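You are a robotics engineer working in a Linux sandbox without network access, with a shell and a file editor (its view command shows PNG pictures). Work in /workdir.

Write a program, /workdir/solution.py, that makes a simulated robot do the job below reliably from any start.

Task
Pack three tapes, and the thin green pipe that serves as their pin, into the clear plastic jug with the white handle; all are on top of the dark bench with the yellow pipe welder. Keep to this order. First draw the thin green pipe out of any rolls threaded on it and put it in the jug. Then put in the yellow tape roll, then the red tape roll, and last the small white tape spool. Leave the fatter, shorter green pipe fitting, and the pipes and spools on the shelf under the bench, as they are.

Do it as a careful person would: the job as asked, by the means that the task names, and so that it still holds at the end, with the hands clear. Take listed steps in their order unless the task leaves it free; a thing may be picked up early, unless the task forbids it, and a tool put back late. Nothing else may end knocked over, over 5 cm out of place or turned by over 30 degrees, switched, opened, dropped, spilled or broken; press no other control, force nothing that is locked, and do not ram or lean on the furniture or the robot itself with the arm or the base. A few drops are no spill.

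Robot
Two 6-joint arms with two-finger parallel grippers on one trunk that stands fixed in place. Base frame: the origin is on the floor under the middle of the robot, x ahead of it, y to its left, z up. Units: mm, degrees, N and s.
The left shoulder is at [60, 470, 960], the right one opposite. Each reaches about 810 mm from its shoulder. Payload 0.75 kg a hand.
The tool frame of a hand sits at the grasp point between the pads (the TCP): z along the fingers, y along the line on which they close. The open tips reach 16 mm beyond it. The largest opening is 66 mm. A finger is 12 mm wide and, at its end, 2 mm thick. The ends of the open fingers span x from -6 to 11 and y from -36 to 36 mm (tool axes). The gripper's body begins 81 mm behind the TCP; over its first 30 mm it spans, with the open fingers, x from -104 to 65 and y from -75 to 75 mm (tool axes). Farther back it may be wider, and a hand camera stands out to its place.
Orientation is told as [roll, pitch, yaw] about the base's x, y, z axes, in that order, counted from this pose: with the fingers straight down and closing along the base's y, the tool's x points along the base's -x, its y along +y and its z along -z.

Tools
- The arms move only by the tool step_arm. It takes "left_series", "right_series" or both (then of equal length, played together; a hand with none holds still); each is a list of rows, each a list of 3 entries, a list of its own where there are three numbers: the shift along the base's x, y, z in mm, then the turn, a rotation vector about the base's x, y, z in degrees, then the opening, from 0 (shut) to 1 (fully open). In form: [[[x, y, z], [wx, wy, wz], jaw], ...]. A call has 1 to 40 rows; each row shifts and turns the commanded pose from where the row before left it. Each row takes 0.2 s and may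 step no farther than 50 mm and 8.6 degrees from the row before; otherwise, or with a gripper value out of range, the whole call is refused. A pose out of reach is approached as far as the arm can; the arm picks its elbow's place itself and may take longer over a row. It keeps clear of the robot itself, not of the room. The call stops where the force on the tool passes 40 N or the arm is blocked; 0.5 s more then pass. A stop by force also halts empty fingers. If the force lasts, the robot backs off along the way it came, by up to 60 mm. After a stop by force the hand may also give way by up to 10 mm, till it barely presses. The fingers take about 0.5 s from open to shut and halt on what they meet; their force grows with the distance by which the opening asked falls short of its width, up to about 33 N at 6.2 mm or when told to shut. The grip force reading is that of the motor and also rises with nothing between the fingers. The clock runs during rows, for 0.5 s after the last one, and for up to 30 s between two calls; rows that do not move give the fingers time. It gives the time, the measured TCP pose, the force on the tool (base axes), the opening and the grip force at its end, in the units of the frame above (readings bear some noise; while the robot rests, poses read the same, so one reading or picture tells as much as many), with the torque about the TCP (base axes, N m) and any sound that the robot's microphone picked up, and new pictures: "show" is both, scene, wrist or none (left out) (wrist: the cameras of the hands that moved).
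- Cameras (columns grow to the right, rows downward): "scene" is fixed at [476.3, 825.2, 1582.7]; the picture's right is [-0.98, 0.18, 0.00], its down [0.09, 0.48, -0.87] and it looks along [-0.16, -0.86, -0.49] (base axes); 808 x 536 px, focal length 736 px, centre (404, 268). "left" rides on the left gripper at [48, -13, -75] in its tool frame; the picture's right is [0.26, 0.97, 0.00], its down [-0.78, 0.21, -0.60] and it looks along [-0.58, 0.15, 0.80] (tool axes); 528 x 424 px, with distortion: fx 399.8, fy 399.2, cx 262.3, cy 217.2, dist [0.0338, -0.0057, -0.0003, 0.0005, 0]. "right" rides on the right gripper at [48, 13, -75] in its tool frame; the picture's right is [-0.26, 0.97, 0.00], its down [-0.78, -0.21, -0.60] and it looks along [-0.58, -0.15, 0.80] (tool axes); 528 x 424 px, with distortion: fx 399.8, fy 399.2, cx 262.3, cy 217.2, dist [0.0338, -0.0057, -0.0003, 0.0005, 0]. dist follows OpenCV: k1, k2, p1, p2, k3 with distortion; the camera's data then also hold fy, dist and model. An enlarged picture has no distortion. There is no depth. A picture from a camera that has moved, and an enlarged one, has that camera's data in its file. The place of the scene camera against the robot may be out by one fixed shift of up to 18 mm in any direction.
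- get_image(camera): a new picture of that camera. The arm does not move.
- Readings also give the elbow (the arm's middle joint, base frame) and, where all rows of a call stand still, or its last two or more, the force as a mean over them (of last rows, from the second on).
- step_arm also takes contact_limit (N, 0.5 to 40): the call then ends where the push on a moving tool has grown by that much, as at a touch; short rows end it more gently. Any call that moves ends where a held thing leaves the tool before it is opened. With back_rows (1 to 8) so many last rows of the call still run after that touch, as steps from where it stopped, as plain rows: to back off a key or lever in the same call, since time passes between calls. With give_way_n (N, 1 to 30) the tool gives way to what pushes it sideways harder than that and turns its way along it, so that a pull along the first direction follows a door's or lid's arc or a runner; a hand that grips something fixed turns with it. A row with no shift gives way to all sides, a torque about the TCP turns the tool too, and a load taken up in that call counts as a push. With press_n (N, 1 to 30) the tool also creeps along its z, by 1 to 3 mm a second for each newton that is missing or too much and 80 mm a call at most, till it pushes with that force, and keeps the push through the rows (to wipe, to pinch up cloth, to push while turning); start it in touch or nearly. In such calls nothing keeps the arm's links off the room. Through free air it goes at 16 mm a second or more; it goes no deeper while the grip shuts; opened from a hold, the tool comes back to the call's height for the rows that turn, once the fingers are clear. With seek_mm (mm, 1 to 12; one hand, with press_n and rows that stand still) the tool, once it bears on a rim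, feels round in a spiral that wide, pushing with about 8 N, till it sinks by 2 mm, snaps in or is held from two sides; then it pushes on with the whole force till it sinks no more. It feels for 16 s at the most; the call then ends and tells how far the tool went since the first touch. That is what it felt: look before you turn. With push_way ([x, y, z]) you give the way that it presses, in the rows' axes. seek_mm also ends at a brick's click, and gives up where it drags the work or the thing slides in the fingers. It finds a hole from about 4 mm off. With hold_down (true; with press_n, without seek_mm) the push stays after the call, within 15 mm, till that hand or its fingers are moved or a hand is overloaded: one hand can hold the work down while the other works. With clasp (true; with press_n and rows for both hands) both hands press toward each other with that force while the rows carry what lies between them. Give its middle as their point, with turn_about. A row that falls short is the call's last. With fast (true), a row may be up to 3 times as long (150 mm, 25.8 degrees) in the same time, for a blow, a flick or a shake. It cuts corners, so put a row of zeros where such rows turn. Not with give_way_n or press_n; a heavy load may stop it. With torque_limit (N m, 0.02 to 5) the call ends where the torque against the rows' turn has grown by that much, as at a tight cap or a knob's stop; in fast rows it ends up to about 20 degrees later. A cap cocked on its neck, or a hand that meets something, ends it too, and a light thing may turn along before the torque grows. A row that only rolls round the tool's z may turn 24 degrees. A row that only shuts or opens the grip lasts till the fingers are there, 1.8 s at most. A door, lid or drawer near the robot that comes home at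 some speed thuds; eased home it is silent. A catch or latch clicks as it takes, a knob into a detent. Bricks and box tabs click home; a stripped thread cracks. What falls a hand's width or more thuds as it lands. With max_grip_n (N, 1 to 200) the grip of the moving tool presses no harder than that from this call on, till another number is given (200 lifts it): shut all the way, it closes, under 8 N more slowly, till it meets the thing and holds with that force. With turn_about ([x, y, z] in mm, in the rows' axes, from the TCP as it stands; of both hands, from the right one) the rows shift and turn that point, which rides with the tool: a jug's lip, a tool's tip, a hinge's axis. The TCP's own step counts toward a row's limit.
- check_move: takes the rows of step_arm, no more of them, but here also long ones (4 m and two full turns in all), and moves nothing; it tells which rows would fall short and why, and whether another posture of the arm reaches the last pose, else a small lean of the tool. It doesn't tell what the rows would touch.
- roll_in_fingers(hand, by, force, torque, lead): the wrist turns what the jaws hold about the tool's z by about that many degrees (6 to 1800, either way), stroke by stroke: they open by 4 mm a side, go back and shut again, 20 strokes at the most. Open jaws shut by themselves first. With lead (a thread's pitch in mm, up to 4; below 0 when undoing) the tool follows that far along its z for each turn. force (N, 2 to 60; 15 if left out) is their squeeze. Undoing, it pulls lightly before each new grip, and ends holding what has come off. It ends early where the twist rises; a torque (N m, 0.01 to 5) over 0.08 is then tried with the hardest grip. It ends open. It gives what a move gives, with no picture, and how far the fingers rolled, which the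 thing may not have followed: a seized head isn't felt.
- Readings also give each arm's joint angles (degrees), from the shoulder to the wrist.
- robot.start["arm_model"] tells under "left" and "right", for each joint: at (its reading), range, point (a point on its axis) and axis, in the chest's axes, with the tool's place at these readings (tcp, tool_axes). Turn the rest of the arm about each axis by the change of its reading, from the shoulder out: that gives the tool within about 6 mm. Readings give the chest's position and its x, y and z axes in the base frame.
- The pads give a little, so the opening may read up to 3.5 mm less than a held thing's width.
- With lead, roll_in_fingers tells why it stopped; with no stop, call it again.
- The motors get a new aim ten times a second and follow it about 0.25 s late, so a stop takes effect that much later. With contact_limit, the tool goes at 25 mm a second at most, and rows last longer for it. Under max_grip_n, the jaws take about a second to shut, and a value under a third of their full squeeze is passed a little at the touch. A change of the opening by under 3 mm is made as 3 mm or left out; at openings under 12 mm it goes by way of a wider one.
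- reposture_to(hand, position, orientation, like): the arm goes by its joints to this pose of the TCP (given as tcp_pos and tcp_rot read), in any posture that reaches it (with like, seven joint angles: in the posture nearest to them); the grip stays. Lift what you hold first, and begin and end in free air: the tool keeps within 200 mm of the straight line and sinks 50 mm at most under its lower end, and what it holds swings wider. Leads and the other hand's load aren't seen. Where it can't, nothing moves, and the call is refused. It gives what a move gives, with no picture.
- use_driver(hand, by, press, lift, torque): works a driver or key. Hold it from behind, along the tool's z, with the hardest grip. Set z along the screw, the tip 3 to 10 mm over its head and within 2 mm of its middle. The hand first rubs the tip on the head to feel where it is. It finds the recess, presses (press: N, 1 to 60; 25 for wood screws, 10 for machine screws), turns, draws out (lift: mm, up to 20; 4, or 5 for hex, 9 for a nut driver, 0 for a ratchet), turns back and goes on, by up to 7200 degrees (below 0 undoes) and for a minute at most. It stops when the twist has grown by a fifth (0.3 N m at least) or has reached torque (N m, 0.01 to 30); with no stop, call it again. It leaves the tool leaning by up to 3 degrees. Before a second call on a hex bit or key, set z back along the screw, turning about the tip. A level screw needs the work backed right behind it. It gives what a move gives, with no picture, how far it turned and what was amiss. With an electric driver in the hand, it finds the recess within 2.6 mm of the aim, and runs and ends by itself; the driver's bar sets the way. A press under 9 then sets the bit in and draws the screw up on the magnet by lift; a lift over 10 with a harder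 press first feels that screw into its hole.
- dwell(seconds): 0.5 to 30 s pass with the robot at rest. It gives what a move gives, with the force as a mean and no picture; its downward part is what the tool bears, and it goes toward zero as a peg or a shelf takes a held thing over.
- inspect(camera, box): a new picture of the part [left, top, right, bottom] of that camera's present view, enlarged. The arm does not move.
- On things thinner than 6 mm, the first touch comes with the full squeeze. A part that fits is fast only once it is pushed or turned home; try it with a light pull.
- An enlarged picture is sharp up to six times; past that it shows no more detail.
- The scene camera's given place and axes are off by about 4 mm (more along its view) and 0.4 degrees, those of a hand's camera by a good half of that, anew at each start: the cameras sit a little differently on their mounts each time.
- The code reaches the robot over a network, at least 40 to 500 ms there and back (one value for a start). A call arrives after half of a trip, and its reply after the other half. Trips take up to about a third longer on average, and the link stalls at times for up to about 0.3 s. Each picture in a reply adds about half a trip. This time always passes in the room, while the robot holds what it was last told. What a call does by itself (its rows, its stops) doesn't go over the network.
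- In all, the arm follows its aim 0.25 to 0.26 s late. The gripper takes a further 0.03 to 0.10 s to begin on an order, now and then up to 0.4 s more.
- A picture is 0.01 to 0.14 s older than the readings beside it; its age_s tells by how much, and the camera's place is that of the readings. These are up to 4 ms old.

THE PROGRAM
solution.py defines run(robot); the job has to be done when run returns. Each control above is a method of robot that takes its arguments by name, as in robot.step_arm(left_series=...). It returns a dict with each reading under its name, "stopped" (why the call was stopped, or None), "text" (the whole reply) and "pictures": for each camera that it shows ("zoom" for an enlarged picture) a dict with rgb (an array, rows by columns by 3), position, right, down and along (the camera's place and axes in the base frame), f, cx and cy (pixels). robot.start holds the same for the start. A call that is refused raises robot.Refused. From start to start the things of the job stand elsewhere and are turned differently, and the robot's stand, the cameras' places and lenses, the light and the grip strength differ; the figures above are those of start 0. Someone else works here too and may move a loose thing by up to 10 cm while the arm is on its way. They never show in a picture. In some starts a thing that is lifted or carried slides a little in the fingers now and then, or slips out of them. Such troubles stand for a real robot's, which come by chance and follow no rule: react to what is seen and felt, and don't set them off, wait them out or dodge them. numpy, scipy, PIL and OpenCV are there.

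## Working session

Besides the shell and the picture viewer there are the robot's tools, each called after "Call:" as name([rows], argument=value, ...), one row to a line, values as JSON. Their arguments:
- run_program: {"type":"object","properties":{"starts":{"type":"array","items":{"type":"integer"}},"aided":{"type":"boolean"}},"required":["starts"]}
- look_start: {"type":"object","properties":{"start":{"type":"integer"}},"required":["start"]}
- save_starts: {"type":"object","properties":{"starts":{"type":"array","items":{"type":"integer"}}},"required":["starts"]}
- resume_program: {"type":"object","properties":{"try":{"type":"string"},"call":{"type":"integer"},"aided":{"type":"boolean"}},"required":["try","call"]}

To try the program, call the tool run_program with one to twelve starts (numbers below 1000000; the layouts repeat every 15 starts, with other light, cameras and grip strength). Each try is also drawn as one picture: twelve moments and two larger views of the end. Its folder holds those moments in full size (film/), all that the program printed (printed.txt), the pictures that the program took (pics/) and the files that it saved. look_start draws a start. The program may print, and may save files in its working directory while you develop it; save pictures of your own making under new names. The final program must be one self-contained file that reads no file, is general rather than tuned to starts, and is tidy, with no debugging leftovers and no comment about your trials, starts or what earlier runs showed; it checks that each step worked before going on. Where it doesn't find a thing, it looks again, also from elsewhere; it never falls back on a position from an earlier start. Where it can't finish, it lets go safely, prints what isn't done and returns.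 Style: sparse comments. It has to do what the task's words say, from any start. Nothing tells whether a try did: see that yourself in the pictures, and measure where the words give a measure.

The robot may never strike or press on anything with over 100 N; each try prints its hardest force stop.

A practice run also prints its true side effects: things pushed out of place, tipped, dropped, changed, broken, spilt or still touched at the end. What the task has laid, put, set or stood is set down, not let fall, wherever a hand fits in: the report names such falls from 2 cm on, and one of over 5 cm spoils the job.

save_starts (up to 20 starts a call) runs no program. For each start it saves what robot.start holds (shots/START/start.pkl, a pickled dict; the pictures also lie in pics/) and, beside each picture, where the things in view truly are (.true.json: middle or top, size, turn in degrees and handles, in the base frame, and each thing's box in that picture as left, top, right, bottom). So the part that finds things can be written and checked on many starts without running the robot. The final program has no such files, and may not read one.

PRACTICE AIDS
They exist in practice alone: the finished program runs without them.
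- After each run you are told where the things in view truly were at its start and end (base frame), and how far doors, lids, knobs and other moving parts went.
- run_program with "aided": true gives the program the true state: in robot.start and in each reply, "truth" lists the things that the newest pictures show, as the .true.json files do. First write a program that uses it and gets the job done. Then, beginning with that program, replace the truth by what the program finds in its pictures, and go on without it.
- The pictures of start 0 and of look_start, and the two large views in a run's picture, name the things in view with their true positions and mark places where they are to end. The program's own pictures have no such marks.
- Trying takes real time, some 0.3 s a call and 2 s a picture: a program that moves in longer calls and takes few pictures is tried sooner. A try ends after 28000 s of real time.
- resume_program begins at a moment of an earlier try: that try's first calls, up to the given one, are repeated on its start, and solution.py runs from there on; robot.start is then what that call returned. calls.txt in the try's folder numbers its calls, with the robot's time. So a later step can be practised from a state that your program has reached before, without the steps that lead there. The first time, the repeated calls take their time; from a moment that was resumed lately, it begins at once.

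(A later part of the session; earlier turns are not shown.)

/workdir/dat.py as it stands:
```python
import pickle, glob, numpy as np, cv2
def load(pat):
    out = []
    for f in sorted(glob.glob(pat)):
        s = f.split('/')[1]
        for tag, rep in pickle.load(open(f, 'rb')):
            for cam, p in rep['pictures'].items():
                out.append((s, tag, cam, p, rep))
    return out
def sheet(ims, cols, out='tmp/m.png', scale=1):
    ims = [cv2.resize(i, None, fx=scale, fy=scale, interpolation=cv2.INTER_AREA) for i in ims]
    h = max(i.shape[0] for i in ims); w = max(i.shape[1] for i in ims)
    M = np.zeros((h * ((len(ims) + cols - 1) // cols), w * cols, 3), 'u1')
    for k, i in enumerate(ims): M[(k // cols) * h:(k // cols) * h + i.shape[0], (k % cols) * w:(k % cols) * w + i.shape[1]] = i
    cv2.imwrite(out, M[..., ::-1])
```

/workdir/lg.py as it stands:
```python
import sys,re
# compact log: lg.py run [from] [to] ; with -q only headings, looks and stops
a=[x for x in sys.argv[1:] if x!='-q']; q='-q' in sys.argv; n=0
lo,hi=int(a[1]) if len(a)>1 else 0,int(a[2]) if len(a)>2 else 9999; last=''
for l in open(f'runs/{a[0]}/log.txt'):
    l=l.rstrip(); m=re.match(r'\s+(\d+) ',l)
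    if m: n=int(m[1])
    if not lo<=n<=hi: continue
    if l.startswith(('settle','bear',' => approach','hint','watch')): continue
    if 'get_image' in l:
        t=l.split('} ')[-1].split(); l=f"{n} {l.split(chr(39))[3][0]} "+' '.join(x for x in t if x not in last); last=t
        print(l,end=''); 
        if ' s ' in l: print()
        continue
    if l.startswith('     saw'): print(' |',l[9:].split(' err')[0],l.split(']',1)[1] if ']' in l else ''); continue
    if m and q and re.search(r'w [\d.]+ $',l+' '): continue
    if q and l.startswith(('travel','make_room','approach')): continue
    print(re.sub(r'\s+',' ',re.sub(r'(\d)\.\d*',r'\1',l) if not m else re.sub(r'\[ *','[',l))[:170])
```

Call:
run_program(starts=[8,21,5,4], aided=true)

```text
start 8: the program ran to its end; ended at 31 s after 20 calls; force stops 0; side effects: insulating tape is still touched; picture: runs/013_start8/film.png
truly, at the start (base frame, mm): short water pipe middle [388.0, -140.0, 915.0], turned -90.0 degrees; plastic jug middle [370.0, 59.0, 935.0], turned 95.0 degrees; insulating tape middle [390.0, -140.0, 904.0], turned 90.0 degrees; insulating tape middle [390.0, -140.0, 885.0], turned 90.0 degrees; thread tape middle [388.0, -140.0, 868.0], turned 90.0 degrees; pipe socket fitting middle [438.0, -300.0, 908.0], turned -90.0 degrees; plumbing rag middle [362.0, -499.0, 869.0], its own corners [[361.0, -448.0, 861.0], [358.0, -454.0, 862.0], [337.0, -464.0, 861.0], [325.0, -457.0, 861.0]], 28% lying open
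truly, at the end (base frame, mm): short water pipe middle [388.0, -140.0, 915.0], turned -90.0 degrees; plastic jug middle [370.0, 59.0, 935.0], turned 95.0 degrees; insulating tape middle [390.0, -140.0, 904.0], turned 90.0 degrees; insulating tape middle [390.0, -140.0, 885.0], turned 90.0 degrees; thread tape middle [388.0, -140.0, 868.0], turned 90.0 degrees; pipe socket fitting middle [438.0, -300.0, 908.0], turned -90.0 degrees; pipe welder middle [558.0, -50.0, 906.0], turned -90.0 degrees; pipe welder switch middle [500.0, 75.0, 903.0], turned to -0.0 degrees (shut 0.0, open 50.0); plumbing rag middle [362.0, -499.0, 869.0], its own corners [[361.0, -448.0, 861.0], [358.0, -454.0, 862.0], [337.0, -464.0, 861.0], [325.0, -457.0, 861.0]], 28% lying open; pipe welder cord middle [697.0, 156.0, 877.0]
truly, parts that move: pipe welder switch turns from 0 (shut) to 50 (open) degrees: -0 at the start, -0 to -0 on the way, -0 at the end
Not packed: pipe, yellow, red, white (setback).

start 21: the program ran to its end; ended at 209 s after 154 calls; force stops 0; side effects: none; picture: runs/013_start21/film.png
truly, at the start (base frame, mm): short water pipe middle [338.0, -140.0, 915.0], turned -90.0 degrees; plastic jug middle [335.0, 30.0, 935.0], turned 144.0 degrees; insulating tape middle [340.0, -140.0, 904.0], turned 90.0 degrees; insulating tape middle [340.0, -140.0, 885.0], turned 90.0 degrees; thread tape middle [338.0, -140.0, 868.0], turned 90.0 degrees; pipe socket fitting middle [388.0, -300.0, 908.0], turned -90.0 degrees; plumbing rag middle [312.0, -499.0, 869.0], its own corners [[311.0, -448.0, 861.0], [308.0, -454.0, 862.0], [287.0, -464.0, 861.0], [275.0, -457.0, 861.0]], 28% lying open; test pump lever middle [488.0, -646.0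, 1131.0], turned to -0.0 degrees (shut 0.0, open 26.0); pipe welder middle [508.0, -50.0, 906.0], turned -90.0 degrees
truly, at the end (base frame, mm): short water pipe middle [355.0, 20.0, 904.0], turned -130.0 degrees; plastic jug middle [335.0, 27.0, 935.0], turned 144.0 degrees; insulating tape middle [342.0, -6.0, 894.0], turned 135.0 degrees; insulating tape middle [378.0, 30.0, 894.0], turned 121.0 degrees; thread tape middle [369.0, -1.0, 929.0], turned 108.0 degrees; pipe welder switch middle [450.0, 75.0, 903.0], turned to -0.0 degrees (shut 0.0, open 50.0); pipe welder middle [508.0, -50.0, 906.0], turned -90.0 degrees; pipe socket fitting middle [388.0, -300.0, 908.0], turned -90.0 degrees; pipe welder cord middle [647.0, 156.0, 877.0]
truly, parts that move: test pump lever turns from 0 (shut) to 26 (open) degrees: -0 at the start, -0 to -0 on the way, -0 at the end; pipe welder switch turns from 0 (shut) to 50 (open) degrees: -0 at the start, -0 to -0 on the way, -0 at the end

start 5: the program ran to its end; ended at 263 s after 183 calls; force stops 0; side effects: none; picture: runs/013_start5/film.png
truly, at the start (base frame, mm): short water pipe middle [488.0, -140.0, 915.0], turned -90.0 degrees; plastic jug middle [461.0, 33.0, 935.0], turned 8.0 degrees; insulating tape middle [490.0, -140.0, 904.0], turned 90.0 degrees; insulating tape middle [490.0, -140.0, 885.0], turned 90.0 degrees; thread tape middle [488.0, -140.0, 868.0], turned 90.0 degrees; pipe socket fitting middle [538.0, -300.0, 908.0], turned -90.0 degrees
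truly, at the end (base frame, mm): short water pipe middle [501.0, -32.0, 905.0], turned -122.0 degrees; plastic jug middle [517.0, -31.0, 935.0], turned 8.0 degrees; insulating tape middle [471.0, -37.0, 894.0], turned 89.0 degrees; insulating tape middle [521.0, -25.0, 894.0], turned 98.0 degrees; thread tape middle [507.0, -55.0, 916.0], turned -172.0 degrees; pipe welder switch middle [600.0, 75.0, 903.0], turned to -0.0 degrees (shut 0.0, open 50.0); pipe welder middle [658.0, -50.0, 906.0], turned -90.0 degrees; pipe socket fitting middle [538.0, -300.0, 908.0], turned -90.0 degrees; pipe welder cord middle [797.0, 156.0, 877.0]; hose seals drawer middle [783.0, -100.0, 1400.0], slid to 0.0 (shut 0.0, open 179.0)
truly, parts that move: pipe welder switch turns from 0 (shut) to 50 (open) degrees: -0 at the start, -0 to -0 on the way, -0 at the end; hose seals drawer slides from 0 (shut) to 179 (open) mm: 0 at the start, 0 to 0 on the way, 0 at the end

start 4: the program ran to its end; ended at 287 s after 188 calls; force stops 0; side effects: none; picture: runs/013_start4/film.png
truly, at the start (base frame, mm): short water pipe middle [439.0, -190.0, 915.0], turned -90.0 degrees; plastic jug middle [437.0, -55.0, 935.0], turned 94.0 degrees; insulating tape middle [440.0, -190.0, 904.0], turned 90.0 degrees; insulating tape middle [440.0, -190.0, 885.0], turned 90.0 degrees; thread tape middle [438.0, -190.0, 868.0], turned 90.0 degrees; pipe socket fitting middle [488.0, -350.0, 908.0], turned -90.0 degrees; plumbing rag middle [412.0, -548.0, 869.0], its own corners [[411.0, -498.0, 861.0], [408.0, -504.0, 862.0], [387.0, -514.0, 861.0], [376.0, -507.0, 861.0]], 28% lying open
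truly, at the end (base frame, mm): short water pipe middle [415.0, -105.0, 919.0], turned 84.0 degrees; plastic jug middle [438.0, -55.0, 935.0], turned 94.0 degrees; insulating tape middle [463.0, -64.0, 894.0], turned -75.0 degrees; insulating tape middle [436.0, -90.0, 894.0], turned 123.0 degrees; thread tape middle [455.0, -94.0, 929.0], turned 106.0 degrees; pipe welder switch middle [550.0, 25.0, 903.0], turned to -0.0 degrees (shut 0.0, open 50.0); pipe welder middle [608.0, -100.0, 906.0], turned -90.0 degrees; pipe socket fitting middle [488.0, -350.0, 908.0], turned -90.0 degrees; pipe welder cord middle [747.0, 106.0, 877.0]; hose seals drawer middle [733.0, -150.0, 1400.0], slid to 0.0 (shut 0.0, open 179.0); plumbing rag middle [412.0, -548.0, 869.0], its own corners [[411.0, -498.0, 861.0], [408.0, -504.0, 862.0], [387.0, -514.0, 861.0], [376.0, -507.0, 861.0]], 28% lying open
truly, parts that move: pipe welder switch turns from 0 (shut) to 50 (open) degrees: -0 at the start, -0 to -0 on the way, -0 at the end; hose seals drawer slides from 0 (shut) to 179 (open) mm: 0 at the start, 0 to 0 on the way, 0 at the end
```

```bash
cd /workdir; python3 lg.py 013_start8; echo; python3 lg.py 013_start5 -q
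```

```text
find yellow
1 s P388,-140,915/0 J370,59,935/0 T390,-140,904/0 T390,-140,885/0 W388,-140,868/0
 => hint [ 387 -130 931 ]
travel right [ 250 -272 1131] R(46,13) jaw=66
 2 r 2.4 7 [-32.3 -59.3 -64.8] -> [250.3 -275.4 1132.4] [0.6 -13.3 45.6] F [6. 8. 9.] w 65.9
3 r  | y379,-124,913/1* p384,-116,914/0 r381,-123,894/0* w379,-122,876/0* f444,-277,929/0* lost j b859 
pack pipe
find jug
4 s 
 => hint [379 53 953]
travel left [ 259 209 1154 ] R(-52,14) jaw=66
 5 l 8.0 14 [-40.8 -262.5 -48.4] -> [259.1 209.8 1148.4] [0.2 -12.6 -52.4] F [0. -0. 6.] w 65.9
6 l  | y384,-127,909/0 p384,-127,919/0 r385,-127,891/0 w383,-126,873/0 f433,-287,930/3* j369,44,938/0 lost  b865 
arrangement
 => arrangement (right [0 0 0])
draw_pipe right left
make_room left (([ 376 -125 932] R(-14,65))) [ 384 -127 919]
approach left yellow fork_choices
travel left [ 337 -115 964] R(-14,65) jaw=46
 7 l 15.2 15 [60.1 -234.1 -71.1] -> [319.6 -22.5 1068. ] [18.2 -51.9 -28.5] F [-4. 19. -6.] w 46.1
 8 l 17.4 8 [5.9 -84.9 -78.1] -> [322.3 -109.1 987.2] [2.5 -66. -17.1] F [-4. 14. 1.] w 46.1
 9 l 18.4 2 [19.9 -3.4 -27.6] -> [341.8 -110.7 959.1] [2.6 -65.5 -17.2] F [-5. 23. 1.] w 46.1
10 l  | y386,-131,909/0 p385,-131,919/0 lost  b865 
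 11 l 20.2 4 [27.1 -13.4 -10.5] -> [370.2 -125.2 947. ] [1.2 -66.6 -16. ] F [-7. 26. 2.] w 46.1
 12 l 21.1 1 [-5.2 2.3 16.6] -> [366.5 -126.9 946.6] [2.4 -66.5 -17.6] F [7. -24. -3.] w 46.1
 13 l 21.9 1 [5.4 4.6 2.2] -> [369.3 -123.3 945.5] [3.7 -66.5 -18.1] F [7. -27. -4.] w 46.1
14 l  | y387,-132,909/0 p386,-132,919/0 lost  b865 
 15 l 23.4 2 [10.3 -6.6 -19.9] -> [380. -125.5 948.2] [-0.6 -66.8 -13.2] F [-8. 26. 1.] w 46.1
 16 l 24.6 2 [7.3 -3.7 -14.6] -> [387.7 -128.7 932.7] [0.4 -66.7 -14.4] F [-8. 27. 2.] w 46.1
 17 l 25.6 2 [-1.6 5. -25. ] -> [389.5 -128.2 932. ] [2.5 -67.7 -16.6] F [6. -22. 12.] w 46.1
pick right pipe pull_choices (arm)
approach right pipe pull_choices (arm)
travel right [ 399 -155 1017] R(120,35) jaw=38
 18 r 30.0 17 [164.7 101.6 -90. ] -> [414.2 -176.9 1034.3] [1.3 -36. 123.5] F [17. 7. 4.] w 38.2
 19 r 31.0 2 [-15. 22.7 -16.5] -> [399.9 -153.2 1015.2] [-0.3 -35.1 123.6] F [20. 10. 3.] w 38.2
20 r  | lost  b865 
SETBACK in approach the pipe one is not where it was seen
SETBACK in pick the pipe one is not where it was seen
SETBACK in draw_pipe the pipe one is not where it was seen
recover
cpu 8 calls 20

find yellow
1 s P488,-140,915/0 J461,33,935/0 T490,-140,904/0 T490,-140,885/0 W488,-140,868/0
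 => hint [ 487 -140 910]
3 r  | y479,-135,898/0* p487,-127,901/0 r479,-135,881/0* w477,-134,862/0* f538,-292,913/0* lost j b846 
pack pipe
find jug
4 s 
 => hint [452 36 937 ]
6 l  | y481,-138,898/0 p480,-137,908/0 w479,-137,861/0 f533,-297,917/2* j434,28,927/0 lost  b853 
arrangement
 => arrangement (right [-45 -20 0])
move_stack [ 435 -158 908]
pick right pipe <lambda>
12 r  | y483,-137,899/0 p481,-137,909/0 lost  b854 
14 r  | y483,-137,899/0 p482,-136,909/0 lost  b854 
let_go right 40
25 r P442,-159,915/0 T444,-158,904/0 T444,-159,885/0 W442,-160,868/0 | p437,-156,908/0 lost  b854 
arrangement
 => arrangement (right [0 0 0])
draw_pipe right left
31 l J517,-29,935/0 | y439,-157,899/0 p437,-158,909/0 lost  b854 
34 l  | y438,-157,899/0 p438,-159,909/0 lost  b854 
pick right pipe pull_choices (arm)
41 r T443,-158,904/0 | p438,-159,910/0 lost  b854 
44 r  | y439,-157,899/0 p438,-158,909/0 lost  b854 
60 l P442,-159,996/2 T447,-156,904/1 T448,-157,886/1 W446,-158,868/1 | y439,-156,899/0 lost  b854 
66 l P464,-218,1009/2 T446,-156,904/0 T447,-157,885/0 W446,-158,868/0 | y438,-156,899/0 lost  b854 
put_in_jug right pipe
67 r  | p461,-215,1003/0* lost  b854  p[28.4 -0.4 43.5]/36
74 l P441,34,1087/31 | j479,-40,935/2* y438,-155,899/0 r439,-155,881/0 f534,-299,922/1* lost j b854 
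75 r  | p440,32,1082/31* lost j b854  p[27.3 -0.2 43.7]/35
find jug
78 l P442,34,1088/31 | y438,-155,899/0 w439,-156,864/2* f533,-300,923/2* j490,-32,929/0 lost  b855 
79 r  | p441,33,1083/30* lost  b855  p[26.7 -0.5 42.9]/34
82 l P503,-24,1085/31 | j491,-34,929/0 y438,-155,899/1 w440,-155,864/5* f533,-300,923/3* lost  b855 
83 r P504,-24,1085/31 | p502,-23,1081/29* lost  b855  p[31.8 -0.9 48.4]/37
84 r  | p506,-25,1075/30* lost  b855  p[28.3 -0.8 43.9]/36
89 l P493,-39,1081/30 | j491,-33,929/0 y438,-155,899/1 f533,-300,923/3* lost  b855 
90 r  | p494,-39,1076/29* lost  b855  p[32.5 -0.2 47.7]/38
let_go right 28
confirm right pipe
100 r P500,-17,915/34 J516,-28,935/0 | lost p b855 
101 l  | j491,-33,929/0 f532,-300,923/2* p493,-19,908/33* lost  b855 
 => confirm True
pack yellow
packer yellow
 => packer right
pick right yellow <lambda>
104 r  | y439,-155,899/0 lost  b855 
108 r  | y439,-155,899/0 lost  b855 
put_in_jug right yellow
113 r T448,-151,935/2 T447,-156,885/0 W445,-157,868/0 | r440,-155,881/0 y442,-152,928/1* lost  b855  y[ 4.6 24.6 10. ]/10
119 l T496,-17,1055/26 | j491,-32,929/0 f533,-300,923/2* lost  b855 
120 r  | j491,-32,929/0 y490,-18,1050/25* lost  b855  y[ 4.7 24.6 11.3]/10
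let_go right 23
confirm right yellow
127 r P504,-30,905/54 J516,-29,935/0 T470,-29,895/90 | j491,-32,929/0 lost y b855 
128 l  | j491,-32,929/0 f534,-300,923/1* y462,-30,890/89* lost  b855 
 => confirm True
pack red
packer red
 => packer right
pick right red <lambda>
131 r  | r440,-156,880/0 lost  b855 
133 r  | r440,-156,880/0 lost  b855 
put_in_jug right red
138 r T448,-153,914/1 | r445,-153,908/0* lost  b855  r[ 5.9 25.2 10.7]/9
142 l T491,-19,1054/26 | j491,-32,929/0 f535,-300,923/1* lost  b855 
143 r  | j491,-32,929/0 r486,-19,1049/25* lost  b855  r[ 6.4 25.4 12. ]/8
let_go right 23
confirm right red
153 r P501,-32,905/54 J517,-31,935/0 T472,-36,895/90 T523,-29,895/90 | j491,-32,929/0 lost r b855 
154 l  | j491,-32,929/0 f535,-300,923/1* lost r b855 
155 l  | j491,-32,929/0 f535,-300,923/1* lost r b855 
 => confirm True
pack white
packer white
 => packer right
pick right white <lambda>
158 r  | j491,-32,929/0 w440,-157,862/0 lost r b855 
161 r  | w440,-157,862/0 lost r b855 
put_in_jug right white
168 r W447,-156,899/0 | w440,-157,893/0* lost r b855  w[ 6.5  1.5 12.5]/25
172 l W499,-26,1047/15 | j491,-32,929/0 f534,-300,923/1* lost r b855 
173 r  | j491,-32,929/0 w494,-24,1041/15* lost r b855  w[ 6.6  1.1 12.7]/25
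let_go right 64
confirm right white
181 r T471,-37,894/90 T521,-25,894/90 W507,-55,916/47 | j491,-32,929/0 lost rw b855 
182 l  | j491,-32,929/0 f535,-299,923/0* lost rw b855 
183 l  | j491,-32,929/0 f535,-299,923/0* lost rw b855 
 => confirm True
cpu 40 calls 183
```

```bash
cd /workdir && python3 rv.py 013_start8 20 013_start5 74 154 181 | grep -v "match 0.[012]"
```

```text
20 right {'pipe': (array([ 386.1, -132.5,  919.8]), 135)}
   jug [371.7  47.2 937.6] tilt 2 match 0.38 shown 0.38
   yellow [ 394.5 -136.2  905.4] tilt 0 match 0.70 shown 0.14
   pipe [ 391.8 -136.3  915.3] tilt 1 match 0.47 shown 0.41
   pipe [ 391.6 -136.3  915.2] tilt 1 match 0.47 shown 0.41
   pipe [355.2 -71.5 874.7] tilt 90 match 0.38 shown 0.17
   pipe [ 383.2 -121.1  921.2] tilt 25 match 0.46 shown 0.60
seen [] lost set()
74 left {'jug': (array([436.5,  29.6, 928.8]), 135)}
   jug [649.8 -65.8 925.6] tilt 6 match 0.46 shown 1.00
   jug [639.4 -90.6 919.2] tilt 3 match 0.49 shown 0.99
   jug [632.8 -47.  929.8] tilt 10 match 0.37 shown 0.99
   jug [480.2 -38.2 932.6] tilt 2 match 0.54 shown 1.00
   jug [479.5 -53.3 937.7] tilt 3 match 0.44 shown 0.99
   jug [ 628.9 -107.5  917.4] tilt 2 match 0.50 shown 1.00
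   jug [628.1 -76.7 914.7] tilt 5 match 0.45 shown 0.99
   jug [490.2  47.7 928.8] tilt 1 match 0.43 shown 1.00
   yellow [ 428.5 -133.1  906.9] tilt 5 match 0.79 shown 0.63
   red [ 438.  -153.7  883.5] tilt 1 match 0.58 shown 0.30
   white [ 437.9 -158.1  863.9] tilt 0 match 0.89 shown 0.20
   fitting [ 536.7 -306.8  921.8] tilt 1 match 0.63 shown 1.00
seen ['jug', 'yellow', 'red', 'fitting'] lost {'jug'}
154 left {'red': (array([491.1, -32.4, 929.7]), 50)}
   jug [491.9 -34.3 929.2] tilt 1 match 0.70 shown 1.00
   fitting [ 520.7 -274.8  939.4] tilt 0 match 0.73 shown 0.50
   red [516.9 -30.7 885.9] tilt 92 match 0.45 shown 1.00
   red [516.6 -30.4 886.4] tilt 92 match 0.45 shown 1.00
   red [517.1 -30.6 886.4] tilt 90 match 0.45 shown 1.00
   red [519.7 -31.5 884.8] tilt 44 match 0.41 shown 1.00
   red [514.6 -28.2 889.8] tilt 91 match 0.45 shown 1.00
seen ['jug', 'fitting'] lost {'red'}
181 right {'white': (array([491.6, -32.3, 929.8]), 50)}
   jug [492.7 -32.  929.5] tilt 0 match 0.59 shown 0.33
   white [489.6 -30.4 997.6] tilt 14 match 0.36 shown 0.16
seen ['jug'] lost {'white', 'red'}
```

View /workdir/tmp/m.png

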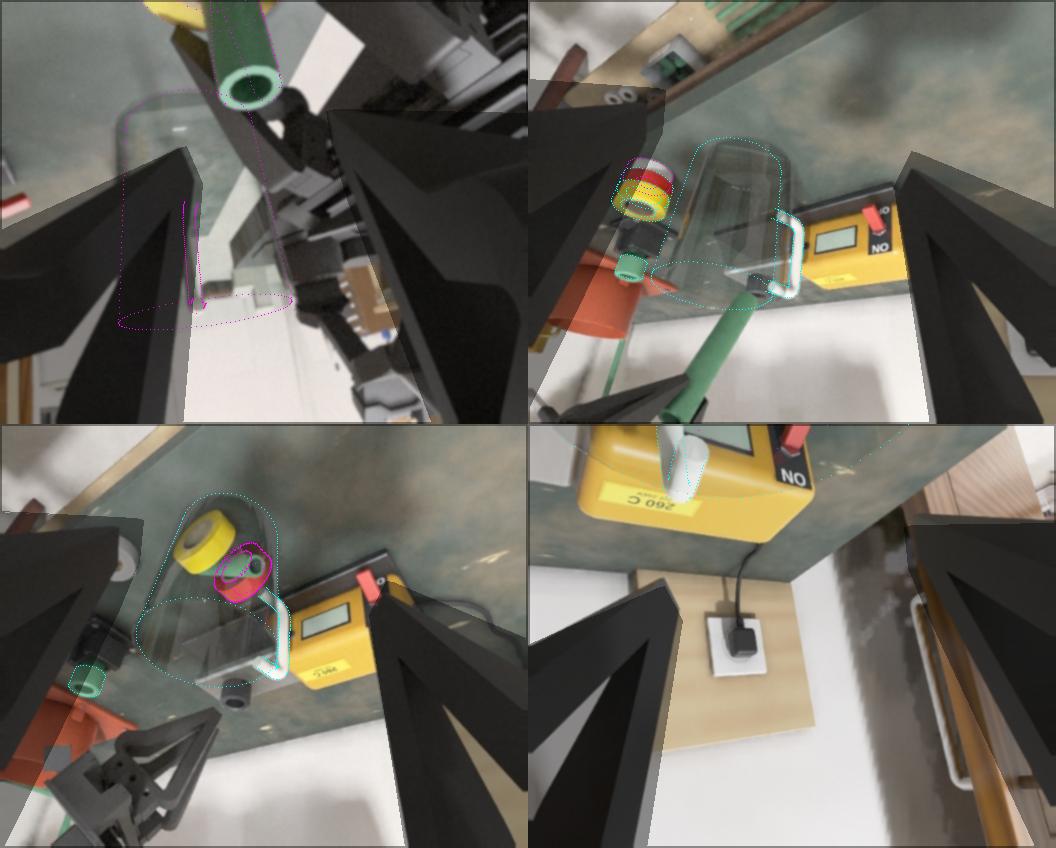

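```bash
cd /workdir && for r in 012_start12 013_start21 013_start5 013_start4; do echo $r; awk '/^pick .* pipe pull/{f=1} f&&/=> approach/{g=1} g{print} /^put_in_jug/{if(g)exit}' runs/$r/log.txt | grep -v "^bear\|^settle\|saw\|=>" | sed 's/  */ /g; s/\[ /[/g' | cut -c1-150 | head -19; done
```

```text
012_start12
 23 r 36.5 2 [0. 0. 0.] -> [432.2 -140. 963. ] [0.5 -44.3 60.5] F [-12. -9. 0.] w 18.4 
 24 l 37.8 2 [-2. 1.4 -17.6] -> [438.2 -138.5 927. ] [1.3 -57.6 -76.5] F [-11. 14. 16.] w 46.0 
 25 r 38.9 2 [1.4 0.7 22.8] -> [431.9 -139.5 963.4] [0.3 -43.9 60.5] F [-0. 1. -12.] w 18.4 
 26 r 40.0 2 [1.7 0.5 5.6] -> [432. -139.3 963.8] [-0.1 -44. 61.2] F [-4. -2. -16.] w 18.4 
 27 r 41.1 2 [1.6 0.4 5.6] -> [432.2 -138.5 964.4] [0. -44.3 61.2] F [-2. -1. -17.] w 18.4 
 28 l 42.2 2 [-1.8 0.8 -12.6] -> [437.7 -139. 927.2] [1.3 -57.5 -76.7] F [-13. 16. 22.] w 46.0 
 29 r 43.3 2 [1.3 -0.1 5.7] -> [433.4 -138.8 966.3] [0.3 -44.7 60.8] F [-6. -1. -18.] w 18.4 
 30 r 44.4 2 [0.7 0.2 5.7] -> [434.3 -138.7 967.2] [0.3 -44.6 60.2] F [-2. -2. -22.] w 18.4 
 31 l 45.5 2 [-1.6 0.9 -12.6] -> [437.6 -139.1 927.1] [1.7 -57.6 -77.3] F [-14. 19. 26.] w 46.0 
 32 r 46.5 2 [-0.1 0. 5.7] -> [434.9 -138.1 968.8] [-0.1 -44.8 60.7] F [0. 1. -23.] w 18.4 
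 33 r 47.6 2 [-0.2 -0.3 5.7] -> [435.5 -138.2 970.4] [0.1 -45. 60.8] F [1. 4. -25.] w 18.4 
 34 r 49.4 5 [-4.1 -2.4 37.6] -> [437.2 -137.7 1039.2] [-1.6 -48.2 61.3] F [1. 1. -10.] w 18.4 
 35 get_image {'camera': 'left'} P446,-135,992/3 J427,169,935/0 T445,-139,904/0 T445,-138,885/0 W443,-138,868/0
 36 r 52.0 7 [-29. -57.9 5.1] -> [411. -191.9 1055. ] [-1.4 -48. 60.8] F [13. 8. 0.] w 18.4 
 37 l 53.3 3 [9.8 -8.6 72.4] -> [438.5 -139.4 927.4] [1.8 -57.7 -77.5] F [-14. 15. 2.] w 46.0 
 38 l 54.6 3 [1. -1.3 42.2] -> [439.8 -140.1 937.6] [1.3 -56.9 -77.2] F [-5. 4. -8.] w 46.0 
 39 l 55.7 2 [-3.1 3.7 5.2] -> [440.6 -138.7 945.8] [1.6 -56.9 -77. ] F [20. -24. -5.] w 46.0 
 40 l 57.2 4 [-5.3 25.9 15.4] -> [432.6 -114.5 965.6] [1.6 -56.8 -77.3] F [20. -23. -2.] w 46.0 
 41 get_image {'camera': 'left'} P418,-190,1007/3 J427,169,935/0 T445,-139,904/0 T445,-139,885/0 W443,-138,868/0
013_start21
 28 r 44.3 2 [0. 0. 0.] -> [335.3 -147.9 957.9] [0.2 -32.8 123.3] F [5. 1. 8.] w 18.8 
 29 l 45.4 2 [-2.8 0.9 -13.9] -> [340.3 -130.7 923.4] [0.8 -64.8 -14.1] F [-0. 4. 17.] w 46.1 
 30 r 46.5 2 [5.7 4.1 23.8] -> [335.9 -147.3 958.4] [0. -32.5 123.6] F [-3. -2. -14.] w 18.8 
 31 r 47.7 2 [0.4 0.5 3.6] -> [336.4 -147. 959.4] [-0.2 -32.4 123.7] F [-3. -1. -15.] w 18.8 
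 32 r 48.8 2 [0.2 0.3 3.6] -> [336.8 -147. 960.2] [-0.3 -32.5 123.9] F [4. 2. -14.] w 18.8 
 33 l 50.0 2 [-2.5 0.5 -9.9] -> [338.9 -131.5 923.4] [0.9 -64.7 -14.1] F [-3. 23. 19.] w 46.1 
 34 r 51.1 2 [-0.1 0.2 3.6] -> [337.1 -146.8 962.6] [-0.6 -32.5 123.8] F [2. 1. -16.] w 18.8 
 35 r 52.2 2 [-0.3 0.2 3.6] -> [337.3 -145.7 969.1] [-1.3 -32.9 123.8] F [4. 2. -11.] w 18.8 
 36 l 53.4 2 [-1.6 0.9 -9.9] -> [338.6 -132.2 923.2] [0.8 -64.6 -14.1] F [-1. 5. 25.] w 46.1 
 37 r 54.4 2 [-0.5 -1.5 3.7] -> [337.7 -144.3 982.2] [-3.3 -33.5 125.2] F [1. 2. -8.] w 18.8 
 38 r 55.7 3 [-2.7 -3.7 20.3] -> [336.7 -147.6 1003.4] [0.5 -32.9 122.6] F [1. 0. -8.] w 18.8 
 39 r 57.4 5 [-1.4 -1. 34.2] -> [336.6 -148.5 1037.1] [0.2 -32.5 123. ] F [0. 1. -6.] w 18.8 
 40 get_image {'camera': 'left'} P335,-142,996/1 J335,30,935/0 T341,-140,904/0 T341,-140,885/0 W339,-139,868/0
 41 r 60.1 7 [43.5 -45.7 0.5] -> [376.1 -193.2 1050.3] [0.5 -32.9 122.4] F [-14. -6. -6.] w 18.8 
 42 l 61.5 3 [8.2 -8. 57.3] -> [337.1 -132.7 924.1] [-0.3 -64. -13. ] F [-3. 18. 2.] w 46.1 
 43 l 62.9 3 [0.3 -1.5 40.1] -> [338. -135.2 936.9] [1.5 -63.7 -14.9] F [-2. 8. -7.] w 46.1 
 44 l 64.0 2 [-1.7 5.2 4.2] -> [337.3 -131.7 944. ] [0.8 -63.6 -14.1] F [5. -34. -4.] w 46.1 
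 45 l 65.5 4 [-28. 7. 11.9] -> [312.6 -124.4 957.1] [0.6 -63.5 -14. ] F [5. -31. -3.] w 46.1 
 46 get_image {'camera': 'left'} P376,-187,1009/1 J335,30,935/0 T341,-139,904/0 T341,-139,885/0 W339,-139,868/0
013_start5
 47 r 78.9 2 [0. 0. 0.] -> [445.5 -162.7 971.5] [1.3 -38.9 101.2] F [1. -1. 7.] w 18.5 
 48 l 80.0 2 [-1.8 0.3 -17.9] -> [412.7 -174.1 933.4] [15.5 -68.7 -50. ] F [-5. 19. 18.] w 46.0 
 49 r 81.2 2 [5.1 2.5 27.9] -> [446.4 -162.7 971.7] [1. -38.4 101.5] F [-18. -8. -17.] w 18.5 
 50 r 82.3 2 [0.2 0.6 4.7] -> [448.2 -162.7 973.7] [0.4 -38.2 102. ] F [-16. -8. -20.] w 18.5 
 51 r 83.5 2 [-0.9 0.6 4.8] -> [448.2 -161.9 974.9] [0.4 -38.5 102. ] F [-0. -0. -15.] w 18.5 
 52 l 84.6 2 [-2. 0.7 -12.8] -> [411.5 -176.1 933.5] [16. -68.9 -50.5] F [-6. 21. 21.] w 46.0 
 53 r 85.7 2 [-1. -0. 4.8] -> [448.4 -161.7 975.4] [0.4 -38.7 101.9] F [-2. -1. -20.] w 18.5 
 54 r 86.9 2 [-1. -0. 4.8] -> [448.4 -161.7 975.6] [0.4 -38.7 101.8] F [14. 6. -16.] w 18.5 
 55 l 88.0 2 [-1.2 1.6 -12.8] -> [411.2 -176.3 933.4] [16.5 -68.8 -51. ] F [-4. 14. 26.] w 46.0 
 56 r 89.1 2 [-1. -0.1 4.8] -> [448.6 -161.3 977.1] [0.5 -39.1 101.5] F [17. 7. -16.] w 18.5 
 57 r 90.3 2 [-1.1 -0.3 4.8] -> [448.3 -161.4 977.8] [0.5 -39.2 101.7] F [13. 6. -21.] w 18.5 
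 58 r 92.0 5 [-3.8 -1.9 38.7] -> [444.6 -159.2 1043. ] [-2.3 -40.9 103. ] F [-1. -1. -9.] w 18.5 
 59 r 93.2 2 [2.1 -2.8 -7.9] -> [443.5 -162.4 1052.4] [1.2 -39. 102.1] F [-18. -7. -8.] w 18.5 
 60 get_image {'camera': 'left'} P442,-159,996/2 J517,-29,935/0 T447,-156,904/1 T448,-157,886/1 W446,-158,868/1
 61 r 95.9 7 [24.3 -58.1 15.1] -> [465.9 -219.8 1064.8] [2.1 -38.7 101.2] F [-16. -3. -8.] w 18.5 
 62 l 97.3 3 [6.8 -7.5 73.4] -> [411.4 -177.7 933. ] [16.6 -68.6 -51.4] F [-6. 15. 4.] w 46.1 
 63 l 98.6 3 [0.4 -1. 42.4] -> [411.9 -177.5 942.1] [15.1 -67.8 -49.6] F [-0. 2. -8.] w 46.0 
 64 l 99.8 2 [0.4 0.9 16.5] -> [412.7 -177. 958.2] [17.1 -68.8 -51.6] F [0. 2. -9.] w 46.0 
 65 l 101.1 3 [-26.2 15.5 2.6] -> [389.2 -163.5 971.8] [17.4 -68.5 -52. ] F [9. -26. -4.] w 46.0 
013_start4
 59 l 104.6 2 [0. 0. 0.] -> [434. 112.2 958.7] [0.9 -34.4 -119.1] F [-4. 4. 3.] w 18.4 
 60 r 105.8 2 [-1.6 -0.6 -15.1] -> [437.2 101.6 923. ] [1.3 -64.7 11.4] F [2. 8. 18.] w 46.2 
 61 l 107.0 2 [4.9 -3.2 28.9] -> [433.8 111.5 959.2] [1. -33.8 -119.2] F [-14. 8. -16.] w 18.4 
 62 l 108.2 2 [0.8 -0.3 5. ] -> [435.1 111.4 961.1] [1.4 -33.8 -119.4] F [-14. 7. -18.] w 18.4 
 63 l 109.4 2 [0.1 -0.2 5. ] -> [436.5 111. 963.3] [1.7 -33.8 -119.6] F [-12. 5. -18.] w 18.4 
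 64 r 110.7 2 [-1.4 -0.2 -10.8] -> [437.6 101.6 923.1] [0.7 -64.9 11.9] F [-4. -15. 20.] w 46.2 
 65 l 112.1 2 [-0.9 -0.1 5.1] -> [437.8 111.7 966.1] [2. -34.4 -119.6] F [-1. -1. -15.] w 18.4 
 66 l 113.3 2 [-1.6 -0.4 5.1] -> [437.9 111.3 967.6] [2. -34.4 -119.6] F [8. -5. -14.] w 18.4 
 67 r 114.5 2 [-1.5 -0.2 -10.8] -> [437.3 102.6 923.1] [0.5 -64.9 12.4] F [-4. -10. 24.] w 46.2 
 68 l 115.7 2 [-1.7 -0.1 5.1] -> [436.3 109.1 986.8] [4.3 -35.3 -120.7] F [1. -0. -6.] w 18.7 
 69 l 117.1 3 [-1.2 2.5 -0.7] -> [433.6 110.9 1007.5] [2.1 -34.9 -119.7] F [-19. 11. -6.] w 18.7 
 70 l 118.7 4 [0.8 0.9 31.5] -> [435. 111.6 1040. ] [0.7 -34.4 -119.1] F [-21. 12. -8.] w 18.7 
 71 get_image {'camera': 'right'} P434,114,996/2 J437,-55,935/0 T440,112,904/1 T440,112,885/1 W438,111,868/0
 72 l 121.8 7 [38.8 49.7 14.9] -> [472.6 160.3 1053.5] [0.5 -34.1 -118.4] F [-25. 11. -11.] w 18.4 
 73 r 123.2 3 [6.8 6.6 62.2] -> [437. 103.7 922.5] [0. -64.8 13. ] F [9. 22. 3.] w 46.6 
 74 r 124.6 3 [0.5 1.4 40.9] -> [435.9 103.7 932.6] [0.2 -63.6 12.6] F [-1. -2. -8.] w 46.2 
 75 r 125.8 2 [0.6 -0.1 14.8] -> [437.3 105.1 946.5] [0.8 -64.4 12.3] F [-1. -2. -9.] w 46.2 
 76 r 127.3 3 [-29. -9.4 3.5] -> [411.2 96.2 957.5] [-0.4 -64.5 13.3] F [10. 26. -4.] w 46.2 
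 77 get_image {'camera': 'right'} P474,163,1010/2 J437,-55,935/0 T440,111,904/0 T440,112,885/0 W438,111,868/0
```

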